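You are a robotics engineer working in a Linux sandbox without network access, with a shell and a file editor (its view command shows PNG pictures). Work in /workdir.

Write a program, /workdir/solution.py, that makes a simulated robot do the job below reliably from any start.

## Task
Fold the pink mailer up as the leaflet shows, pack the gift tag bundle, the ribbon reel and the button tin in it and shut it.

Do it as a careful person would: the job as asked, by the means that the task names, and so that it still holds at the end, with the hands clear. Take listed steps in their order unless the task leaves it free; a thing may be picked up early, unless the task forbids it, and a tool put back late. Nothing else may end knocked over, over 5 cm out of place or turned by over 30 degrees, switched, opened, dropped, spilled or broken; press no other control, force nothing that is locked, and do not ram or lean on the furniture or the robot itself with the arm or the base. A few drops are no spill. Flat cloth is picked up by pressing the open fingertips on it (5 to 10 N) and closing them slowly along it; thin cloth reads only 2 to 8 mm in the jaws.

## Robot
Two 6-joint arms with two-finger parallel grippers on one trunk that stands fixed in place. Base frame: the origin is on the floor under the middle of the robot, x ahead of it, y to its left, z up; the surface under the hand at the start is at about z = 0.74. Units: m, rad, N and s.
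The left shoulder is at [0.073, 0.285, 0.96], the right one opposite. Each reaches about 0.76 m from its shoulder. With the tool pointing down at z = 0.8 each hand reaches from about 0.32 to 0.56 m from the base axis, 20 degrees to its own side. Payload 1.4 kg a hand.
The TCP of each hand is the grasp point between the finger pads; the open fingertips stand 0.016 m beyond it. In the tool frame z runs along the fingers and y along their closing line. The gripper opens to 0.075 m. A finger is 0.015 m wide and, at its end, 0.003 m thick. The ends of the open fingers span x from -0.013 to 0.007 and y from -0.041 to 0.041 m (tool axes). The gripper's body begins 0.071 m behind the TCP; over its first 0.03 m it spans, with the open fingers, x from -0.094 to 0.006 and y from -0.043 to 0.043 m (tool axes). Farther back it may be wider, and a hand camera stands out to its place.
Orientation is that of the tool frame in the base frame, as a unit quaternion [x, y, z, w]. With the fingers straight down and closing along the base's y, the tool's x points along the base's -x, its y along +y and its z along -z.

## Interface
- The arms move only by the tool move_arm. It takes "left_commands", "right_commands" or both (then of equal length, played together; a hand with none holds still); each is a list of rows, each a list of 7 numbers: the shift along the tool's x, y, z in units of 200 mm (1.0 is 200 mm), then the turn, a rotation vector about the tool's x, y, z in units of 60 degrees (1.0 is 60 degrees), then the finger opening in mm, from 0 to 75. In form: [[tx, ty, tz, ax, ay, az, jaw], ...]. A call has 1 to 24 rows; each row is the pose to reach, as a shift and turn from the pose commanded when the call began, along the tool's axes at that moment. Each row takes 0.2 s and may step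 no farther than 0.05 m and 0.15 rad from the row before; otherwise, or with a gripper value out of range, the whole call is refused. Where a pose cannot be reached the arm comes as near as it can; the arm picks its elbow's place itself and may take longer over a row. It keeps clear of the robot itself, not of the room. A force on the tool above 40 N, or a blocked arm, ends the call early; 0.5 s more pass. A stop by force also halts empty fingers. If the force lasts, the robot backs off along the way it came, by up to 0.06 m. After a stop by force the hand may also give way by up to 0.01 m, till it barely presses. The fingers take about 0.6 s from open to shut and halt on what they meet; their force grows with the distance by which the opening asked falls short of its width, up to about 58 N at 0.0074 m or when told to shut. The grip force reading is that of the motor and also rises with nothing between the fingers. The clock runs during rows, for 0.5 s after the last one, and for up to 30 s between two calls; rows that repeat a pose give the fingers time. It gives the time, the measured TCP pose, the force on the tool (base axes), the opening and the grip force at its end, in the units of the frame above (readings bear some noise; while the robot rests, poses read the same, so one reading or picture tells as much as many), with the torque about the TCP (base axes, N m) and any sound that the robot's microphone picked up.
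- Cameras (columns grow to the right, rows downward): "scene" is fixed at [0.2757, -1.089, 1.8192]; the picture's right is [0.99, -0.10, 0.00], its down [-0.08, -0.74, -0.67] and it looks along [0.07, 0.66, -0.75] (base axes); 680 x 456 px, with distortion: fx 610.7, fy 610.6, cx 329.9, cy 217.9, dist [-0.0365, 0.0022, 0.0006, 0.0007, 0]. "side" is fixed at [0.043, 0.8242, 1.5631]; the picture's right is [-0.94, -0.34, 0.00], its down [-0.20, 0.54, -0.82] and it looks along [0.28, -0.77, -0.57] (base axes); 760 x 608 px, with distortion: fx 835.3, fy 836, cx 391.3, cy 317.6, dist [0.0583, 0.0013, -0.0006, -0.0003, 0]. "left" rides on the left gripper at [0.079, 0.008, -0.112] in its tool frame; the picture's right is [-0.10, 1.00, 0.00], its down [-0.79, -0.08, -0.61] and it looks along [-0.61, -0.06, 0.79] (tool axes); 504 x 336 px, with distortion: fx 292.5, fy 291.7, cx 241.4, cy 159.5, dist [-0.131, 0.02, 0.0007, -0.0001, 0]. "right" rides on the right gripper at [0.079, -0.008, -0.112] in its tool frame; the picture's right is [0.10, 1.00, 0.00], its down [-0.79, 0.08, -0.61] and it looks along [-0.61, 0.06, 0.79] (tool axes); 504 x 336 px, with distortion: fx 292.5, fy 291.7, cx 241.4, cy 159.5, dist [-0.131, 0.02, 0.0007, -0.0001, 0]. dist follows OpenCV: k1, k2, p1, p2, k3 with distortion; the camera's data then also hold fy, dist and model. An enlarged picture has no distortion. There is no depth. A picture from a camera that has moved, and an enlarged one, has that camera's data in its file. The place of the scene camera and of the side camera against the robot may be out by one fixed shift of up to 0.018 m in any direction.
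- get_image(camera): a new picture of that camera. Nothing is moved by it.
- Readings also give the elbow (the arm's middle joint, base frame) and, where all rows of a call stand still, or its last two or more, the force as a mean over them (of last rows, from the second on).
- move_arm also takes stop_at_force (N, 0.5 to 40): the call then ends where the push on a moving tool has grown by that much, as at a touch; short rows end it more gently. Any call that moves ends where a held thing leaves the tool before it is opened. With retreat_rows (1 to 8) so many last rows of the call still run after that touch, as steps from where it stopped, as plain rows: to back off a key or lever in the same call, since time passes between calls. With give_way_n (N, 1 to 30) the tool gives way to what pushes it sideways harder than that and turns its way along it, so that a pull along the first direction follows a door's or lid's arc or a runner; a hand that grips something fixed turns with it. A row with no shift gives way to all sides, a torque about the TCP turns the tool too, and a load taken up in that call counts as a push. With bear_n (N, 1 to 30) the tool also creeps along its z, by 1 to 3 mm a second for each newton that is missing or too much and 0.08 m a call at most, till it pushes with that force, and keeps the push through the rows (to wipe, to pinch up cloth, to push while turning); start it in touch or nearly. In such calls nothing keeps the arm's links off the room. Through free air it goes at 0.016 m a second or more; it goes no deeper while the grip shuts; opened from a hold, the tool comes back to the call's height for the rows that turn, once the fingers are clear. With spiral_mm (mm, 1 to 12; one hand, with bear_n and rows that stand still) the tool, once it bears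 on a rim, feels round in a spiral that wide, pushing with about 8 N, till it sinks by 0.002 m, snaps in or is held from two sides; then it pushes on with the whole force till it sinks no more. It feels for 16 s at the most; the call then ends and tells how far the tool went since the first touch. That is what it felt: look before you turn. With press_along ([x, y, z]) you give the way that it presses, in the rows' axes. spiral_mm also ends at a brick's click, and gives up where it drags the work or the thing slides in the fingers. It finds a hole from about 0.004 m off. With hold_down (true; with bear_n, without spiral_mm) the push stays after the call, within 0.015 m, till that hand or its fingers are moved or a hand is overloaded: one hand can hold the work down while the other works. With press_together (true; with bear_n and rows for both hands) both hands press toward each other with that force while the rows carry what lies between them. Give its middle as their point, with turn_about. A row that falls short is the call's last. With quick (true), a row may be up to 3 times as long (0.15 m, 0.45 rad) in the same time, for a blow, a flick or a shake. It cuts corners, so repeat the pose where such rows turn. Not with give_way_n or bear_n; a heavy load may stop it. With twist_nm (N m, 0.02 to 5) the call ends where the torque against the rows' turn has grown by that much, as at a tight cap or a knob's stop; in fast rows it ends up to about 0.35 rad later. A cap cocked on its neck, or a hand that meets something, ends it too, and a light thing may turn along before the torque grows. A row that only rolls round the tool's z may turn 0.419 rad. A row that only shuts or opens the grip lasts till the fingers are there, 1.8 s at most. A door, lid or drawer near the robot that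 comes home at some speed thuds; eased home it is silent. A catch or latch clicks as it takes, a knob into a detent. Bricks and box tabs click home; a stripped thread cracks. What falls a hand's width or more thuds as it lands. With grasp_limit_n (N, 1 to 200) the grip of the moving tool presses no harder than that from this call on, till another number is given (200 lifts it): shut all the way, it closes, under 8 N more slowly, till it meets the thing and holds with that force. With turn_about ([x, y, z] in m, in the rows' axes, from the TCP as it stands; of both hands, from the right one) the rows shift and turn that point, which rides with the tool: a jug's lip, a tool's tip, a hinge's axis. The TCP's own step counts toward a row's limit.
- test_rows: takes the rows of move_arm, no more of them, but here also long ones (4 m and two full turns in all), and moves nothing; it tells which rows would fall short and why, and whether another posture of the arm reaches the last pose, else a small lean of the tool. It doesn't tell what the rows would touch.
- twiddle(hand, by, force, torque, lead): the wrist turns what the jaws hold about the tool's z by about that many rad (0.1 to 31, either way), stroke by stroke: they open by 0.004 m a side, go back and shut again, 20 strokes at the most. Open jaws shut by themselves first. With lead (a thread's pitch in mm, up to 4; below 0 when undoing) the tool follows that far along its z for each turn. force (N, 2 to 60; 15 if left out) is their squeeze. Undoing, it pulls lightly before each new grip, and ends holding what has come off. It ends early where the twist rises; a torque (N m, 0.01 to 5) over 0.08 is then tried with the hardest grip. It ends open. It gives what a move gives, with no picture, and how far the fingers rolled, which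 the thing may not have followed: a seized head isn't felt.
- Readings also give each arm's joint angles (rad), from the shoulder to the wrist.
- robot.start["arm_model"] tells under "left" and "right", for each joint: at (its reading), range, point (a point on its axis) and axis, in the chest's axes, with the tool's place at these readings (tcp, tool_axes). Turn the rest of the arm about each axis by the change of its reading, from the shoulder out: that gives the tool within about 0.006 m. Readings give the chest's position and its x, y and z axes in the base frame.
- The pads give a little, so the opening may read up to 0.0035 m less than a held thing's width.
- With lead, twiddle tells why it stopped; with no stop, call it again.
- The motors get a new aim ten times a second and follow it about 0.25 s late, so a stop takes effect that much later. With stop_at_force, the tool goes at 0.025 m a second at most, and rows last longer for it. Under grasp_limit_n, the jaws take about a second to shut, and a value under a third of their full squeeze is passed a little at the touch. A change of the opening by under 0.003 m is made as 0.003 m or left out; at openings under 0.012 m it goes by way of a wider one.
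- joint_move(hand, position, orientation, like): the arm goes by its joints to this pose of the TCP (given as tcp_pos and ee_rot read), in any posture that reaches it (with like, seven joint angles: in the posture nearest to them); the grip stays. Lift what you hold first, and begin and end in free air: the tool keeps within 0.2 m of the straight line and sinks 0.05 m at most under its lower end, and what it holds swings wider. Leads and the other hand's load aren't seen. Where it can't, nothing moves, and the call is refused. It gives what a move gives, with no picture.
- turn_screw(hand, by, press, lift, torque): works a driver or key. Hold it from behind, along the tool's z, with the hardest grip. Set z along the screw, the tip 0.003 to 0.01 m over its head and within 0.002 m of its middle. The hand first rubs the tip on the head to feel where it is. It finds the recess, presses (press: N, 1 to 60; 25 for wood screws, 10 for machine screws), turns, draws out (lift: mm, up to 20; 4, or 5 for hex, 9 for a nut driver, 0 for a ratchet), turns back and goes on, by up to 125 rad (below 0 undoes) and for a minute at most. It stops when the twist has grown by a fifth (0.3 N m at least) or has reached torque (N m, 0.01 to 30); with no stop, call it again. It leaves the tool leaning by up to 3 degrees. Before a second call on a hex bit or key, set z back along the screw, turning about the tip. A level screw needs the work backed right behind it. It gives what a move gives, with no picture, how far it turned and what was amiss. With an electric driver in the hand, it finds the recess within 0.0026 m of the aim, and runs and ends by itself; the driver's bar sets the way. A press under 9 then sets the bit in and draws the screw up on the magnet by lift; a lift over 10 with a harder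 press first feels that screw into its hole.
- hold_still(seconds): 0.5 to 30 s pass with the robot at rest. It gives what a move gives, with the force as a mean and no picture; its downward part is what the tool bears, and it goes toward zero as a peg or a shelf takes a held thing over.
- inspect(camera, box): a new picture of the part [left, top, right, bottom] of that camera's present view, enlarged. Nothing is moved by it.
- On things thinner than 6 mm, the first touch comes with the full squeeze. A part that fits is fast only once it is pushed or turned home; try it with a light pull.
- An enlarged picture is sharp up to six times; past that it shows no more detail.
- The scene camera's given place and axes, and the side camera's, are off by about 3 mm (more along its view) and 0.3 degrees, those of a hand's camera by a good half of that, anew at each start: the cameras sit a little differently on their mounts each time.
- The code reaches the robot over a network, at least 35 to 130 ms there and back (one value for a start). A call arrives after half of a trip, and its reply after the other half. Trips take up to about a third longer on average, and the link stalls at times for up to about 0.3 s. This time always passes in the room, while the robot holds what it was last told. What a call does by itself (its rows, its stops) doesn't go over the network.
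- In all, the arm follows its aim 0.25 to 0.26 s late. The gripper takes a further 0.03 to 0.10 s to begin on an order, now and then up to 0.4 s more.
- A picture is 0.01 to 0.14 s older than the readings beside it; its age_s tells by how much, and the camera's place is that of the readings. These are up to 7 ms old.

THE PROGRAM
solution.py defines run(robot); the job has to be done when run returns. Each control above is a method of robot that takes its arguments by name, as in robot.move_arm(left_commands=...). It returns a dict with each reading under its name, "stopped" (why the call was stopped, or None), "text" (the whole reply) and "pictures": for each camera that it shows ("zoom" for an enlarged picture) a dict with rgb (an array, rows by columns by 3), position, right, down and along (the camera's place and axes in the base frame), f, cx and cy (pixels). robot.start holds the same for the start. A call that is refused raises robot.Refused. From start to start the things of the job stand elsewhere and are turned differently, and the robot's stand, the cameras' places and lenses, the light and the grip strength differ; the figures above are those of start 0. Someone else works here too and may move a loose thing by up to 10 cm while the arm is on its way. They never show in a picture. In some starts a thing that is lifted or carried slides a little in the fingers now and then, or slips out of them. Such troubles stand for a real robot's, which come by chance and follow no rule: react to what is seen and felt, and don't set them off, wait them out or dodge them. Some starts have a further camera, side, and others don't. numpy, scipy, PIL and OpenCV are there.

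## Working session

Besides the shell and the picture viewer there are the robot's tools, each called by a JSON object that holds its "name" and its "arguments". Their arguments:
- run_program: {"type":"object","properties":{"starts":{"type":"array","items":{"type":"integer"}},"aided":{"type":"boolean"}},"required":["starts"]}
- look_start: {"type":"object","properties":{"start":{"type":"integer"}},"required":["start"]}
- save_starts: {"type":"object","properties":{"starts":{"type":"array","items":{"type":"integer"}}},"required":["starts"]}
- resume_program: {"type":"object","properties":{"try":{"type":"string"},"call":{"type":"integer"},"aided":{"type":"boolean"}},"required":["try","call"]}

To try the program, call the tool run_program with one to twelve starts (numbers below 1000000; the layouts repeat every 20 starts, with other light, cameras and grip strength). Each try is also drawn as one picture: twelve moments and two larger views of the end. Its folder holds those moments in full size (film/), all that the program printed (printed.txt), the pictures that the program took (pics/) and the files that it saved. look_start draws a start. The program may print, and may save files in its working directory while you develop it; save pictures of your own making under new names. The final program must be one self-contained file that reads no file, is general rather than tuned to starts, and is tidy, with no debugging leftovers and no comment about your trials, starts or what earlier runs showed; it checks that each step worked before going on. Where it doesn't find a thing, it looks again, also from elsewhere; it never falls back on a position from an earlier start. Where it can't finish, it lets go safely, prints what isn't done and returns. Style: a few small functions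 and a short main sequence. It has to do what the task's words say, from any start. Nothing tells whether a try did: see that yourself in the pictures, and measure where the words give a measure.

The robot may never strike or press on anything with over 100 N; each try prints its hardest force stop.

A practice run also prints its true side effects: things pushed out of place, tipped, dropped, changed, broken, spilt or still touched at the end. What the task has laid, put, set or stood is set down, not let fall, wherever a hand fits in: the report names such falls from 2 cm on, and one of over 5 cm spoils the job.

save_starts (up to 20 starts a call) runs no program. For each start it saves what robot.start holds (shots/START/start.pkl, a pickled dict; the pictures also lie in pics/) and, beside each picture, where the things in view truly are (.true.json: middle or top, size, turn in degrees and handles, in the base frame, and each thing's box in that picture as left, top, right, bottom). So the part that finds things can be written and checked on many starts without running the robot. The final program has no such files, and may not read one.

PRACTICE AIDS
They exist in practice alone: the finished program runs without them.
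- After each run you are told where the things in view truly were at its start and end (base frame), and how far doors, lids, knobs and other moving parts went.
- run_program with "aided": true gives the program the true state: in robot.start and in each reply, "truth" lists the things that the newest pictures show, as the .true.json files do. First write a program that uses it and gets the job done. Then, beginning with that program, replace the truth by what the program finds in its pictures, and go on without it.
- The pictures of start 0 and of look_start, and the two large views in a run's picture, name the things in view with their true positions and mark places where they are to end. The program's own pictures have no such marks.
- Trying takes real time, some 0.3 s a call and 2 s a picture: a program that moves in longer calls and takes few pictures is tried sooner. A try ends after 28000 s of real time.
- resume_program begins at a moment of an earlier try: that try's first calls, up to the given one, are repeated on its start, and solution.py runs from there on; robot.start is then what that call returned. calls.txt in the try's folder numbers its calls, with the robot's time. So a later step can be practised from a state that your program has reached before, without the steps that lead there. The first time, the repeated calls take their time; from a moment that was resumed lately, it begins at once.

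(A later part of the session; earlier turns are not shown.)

View /tmp/b.png

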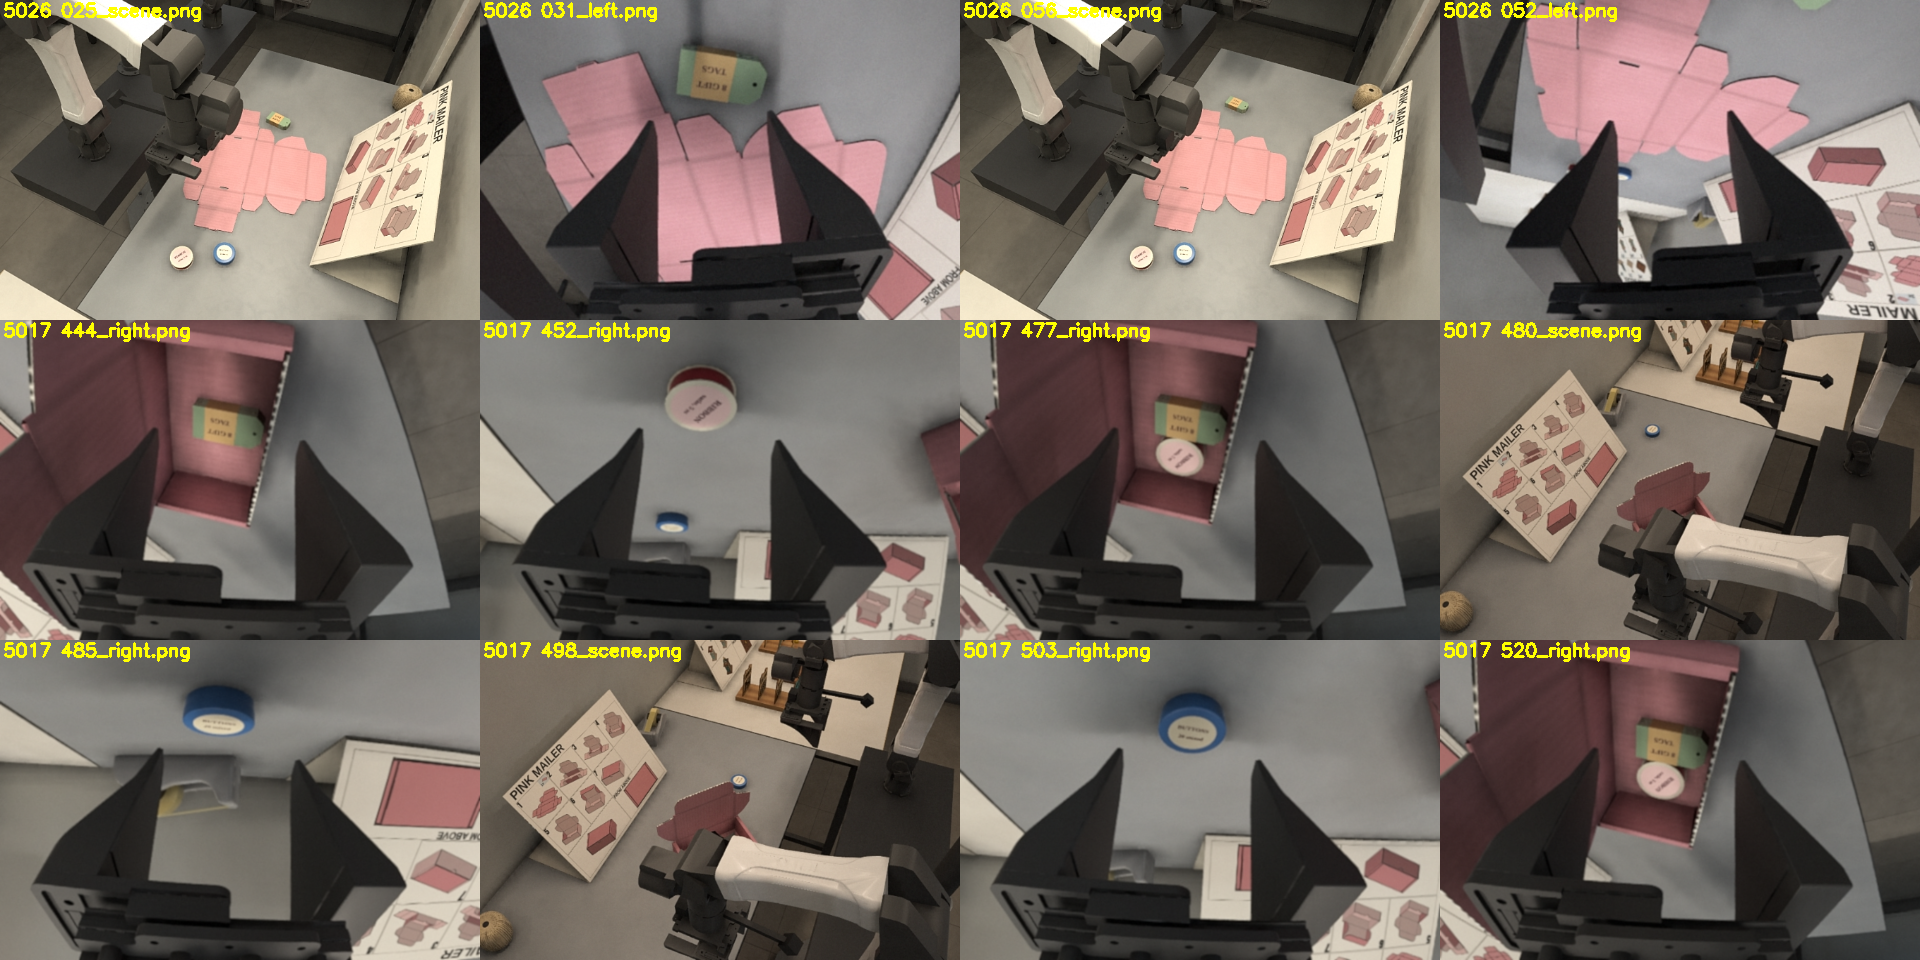

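```bash
cd /workdir; cmp solution.py runs/104_start5012/solution.py && echo same; wc -l solution.py; python -m py_compile solution.py && echo ok; grep -n -i -E "truth|open\(|pickle|imwrite|\.save|debug|start [0-9]|trial|TODO" solution.py | head -20; grep -n "print(" solution.py
```

```text
same
1680 solution.py
ok
228:        todo = [{a: (a.fk(q[i]), jaws[a][i] if a in jaws else a.jaw) for a, q in commands.items()} for i in range(len(commands[arms[0]]))]
229:        while todo:
231:            for i, aim in enumerate(todo):
244:            todo = todo[rows[done - 1][0] + 1:]
257:                if not todo:
1680:        print('Stopped: %s. Not done: %s.' % (trouble, ', '.join(name for name, _ in steps)))
```

```bash
cd /workdir; sed -n 1,30p solution.py; echo ...; sed -n 1630,1680p solution.py; grep -n "#" solution.py | head -80; ls runs | tail -14
```

```text
import re
from contextlib import suppress
import numpy as np
import cv2
from scipy.optimize import least_squares

X, Y, Z = np.eye(3)
SIDES = ('left', 'right')
DOWN = np.diag([-1., 1, -1])


def unit(v):
    v = np.asarray(v, float)
    return v / np.linalg.norm(v)


def expm(v):
    return cv2.Rodrigues(np.asarray(v, float))[0]


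def logm(R):
    return cv2.Rodrigues(np.ascontiguousarray(R[:3, :3]))[0].ravel()


def rot(axis, deg):
    return expm(unit(axis) * np.radians(deg))


def pose(p=(0, 0, 0), R=np.eye(3)):
    T = np.eye(4)
...
            self.step_aside(*self.rig.arms)

    def stow(self, name, side):
        """Packs a thing, or first brings it to where it can be taken. The mailer is turned so that the wrist stays clear of the open lid."""
        yaw, lean = (0, 33) if name == TAGS else (90, 23)
        self.taken = False
        self.find(name)
        T = self.loose[name]
        arm = self.left if T[1, 3] > self.B[1, 3] else self.right
        near = T[1, 3] * arm.sign < 0.23
        self.park(*(0, -0.13 * arm.sign) if near else (40 * (-arm.sign if name == TAGS else arm.sign), 0))
        if near or self.grasp(arm, name, T, lean) is None:
            self.put_aside(arm, name, 0.26 if abs(T[1, 3]) > 0.3 else 0.33)
        elif self.pick(arm, name, lean):
            self.taken = True
            self.put_in(arm, name, side, yaw, lean)
            self.stand_by(*self.rig.arms, off=240)
            self.look()

    def pack(self):
        self.park(-40)
        self.filled = 0
        for name, side in zip(THINGS, (0, 1, -1)):
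            self.taken = False
            self.until(lambda: self.taken and self.in_tray(), lambda: self.stow(name, side), 'the %s does not get into the mailer' % name, tries=8)
            del self.loose[name]
        self.stand_by(*self.rig.arms)

    def steps(self):
        return [('lay the blank out', self.lay_out), ('fold the front and back walls', self.fold_walls), ('fold the ears', self.fold_ears),
                ('fold the side walls', self.fold_sides), ('pack the things', self.pack), ('fold the wings', self.fold_wings), ('shut the lid', self.shut)]

    def withdraw(self):
        """Opens both hands and lifts them clear."""
        for arm in self.rig.arms:
            try:
                self.back_off(arm)
            except (Failed, self.rig.robot.Refused):
                pass


def run(robot):
    job = Job(robot)
    steps = job.steps()
    try:
        while steps:
            steps[0][1]()
            del steps[0]
    except (Failed, robot.Refused) as trouble:
        job.withdraw()
        print('Stopped: %s. Not done: %s.' % (trouble, ', '.join(name for name, _ in steps)))
567:# Per thing: its width in the jaws, and its parts from the foot up: outline (mm), colour, and from which depth to which (0 is the top, 8 the foot).
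1015:            # The fingertips creep on the card, so they aim past the place.
1036:        # Where the wall juts over the table's edge, the finger reaches lower.
1147:    # The inner fingertip's v and z, the tool's lean inward and ahead, the opening, and the push inward and down.
1443:    # The tool's lean at the end of the arm's reach, and by how much the jaws may then have to turn a thing.
1600:        # The long bundle keeps to the back, out of the tuck flap's way.
103_start578
103_start598
104_start5012
104_start5013
104_start5014
104_start5015
104_start5016
104_start5017
104_start5018
104_start5019
104_start5020
104_start5021
104_start5022
104_start5026
```

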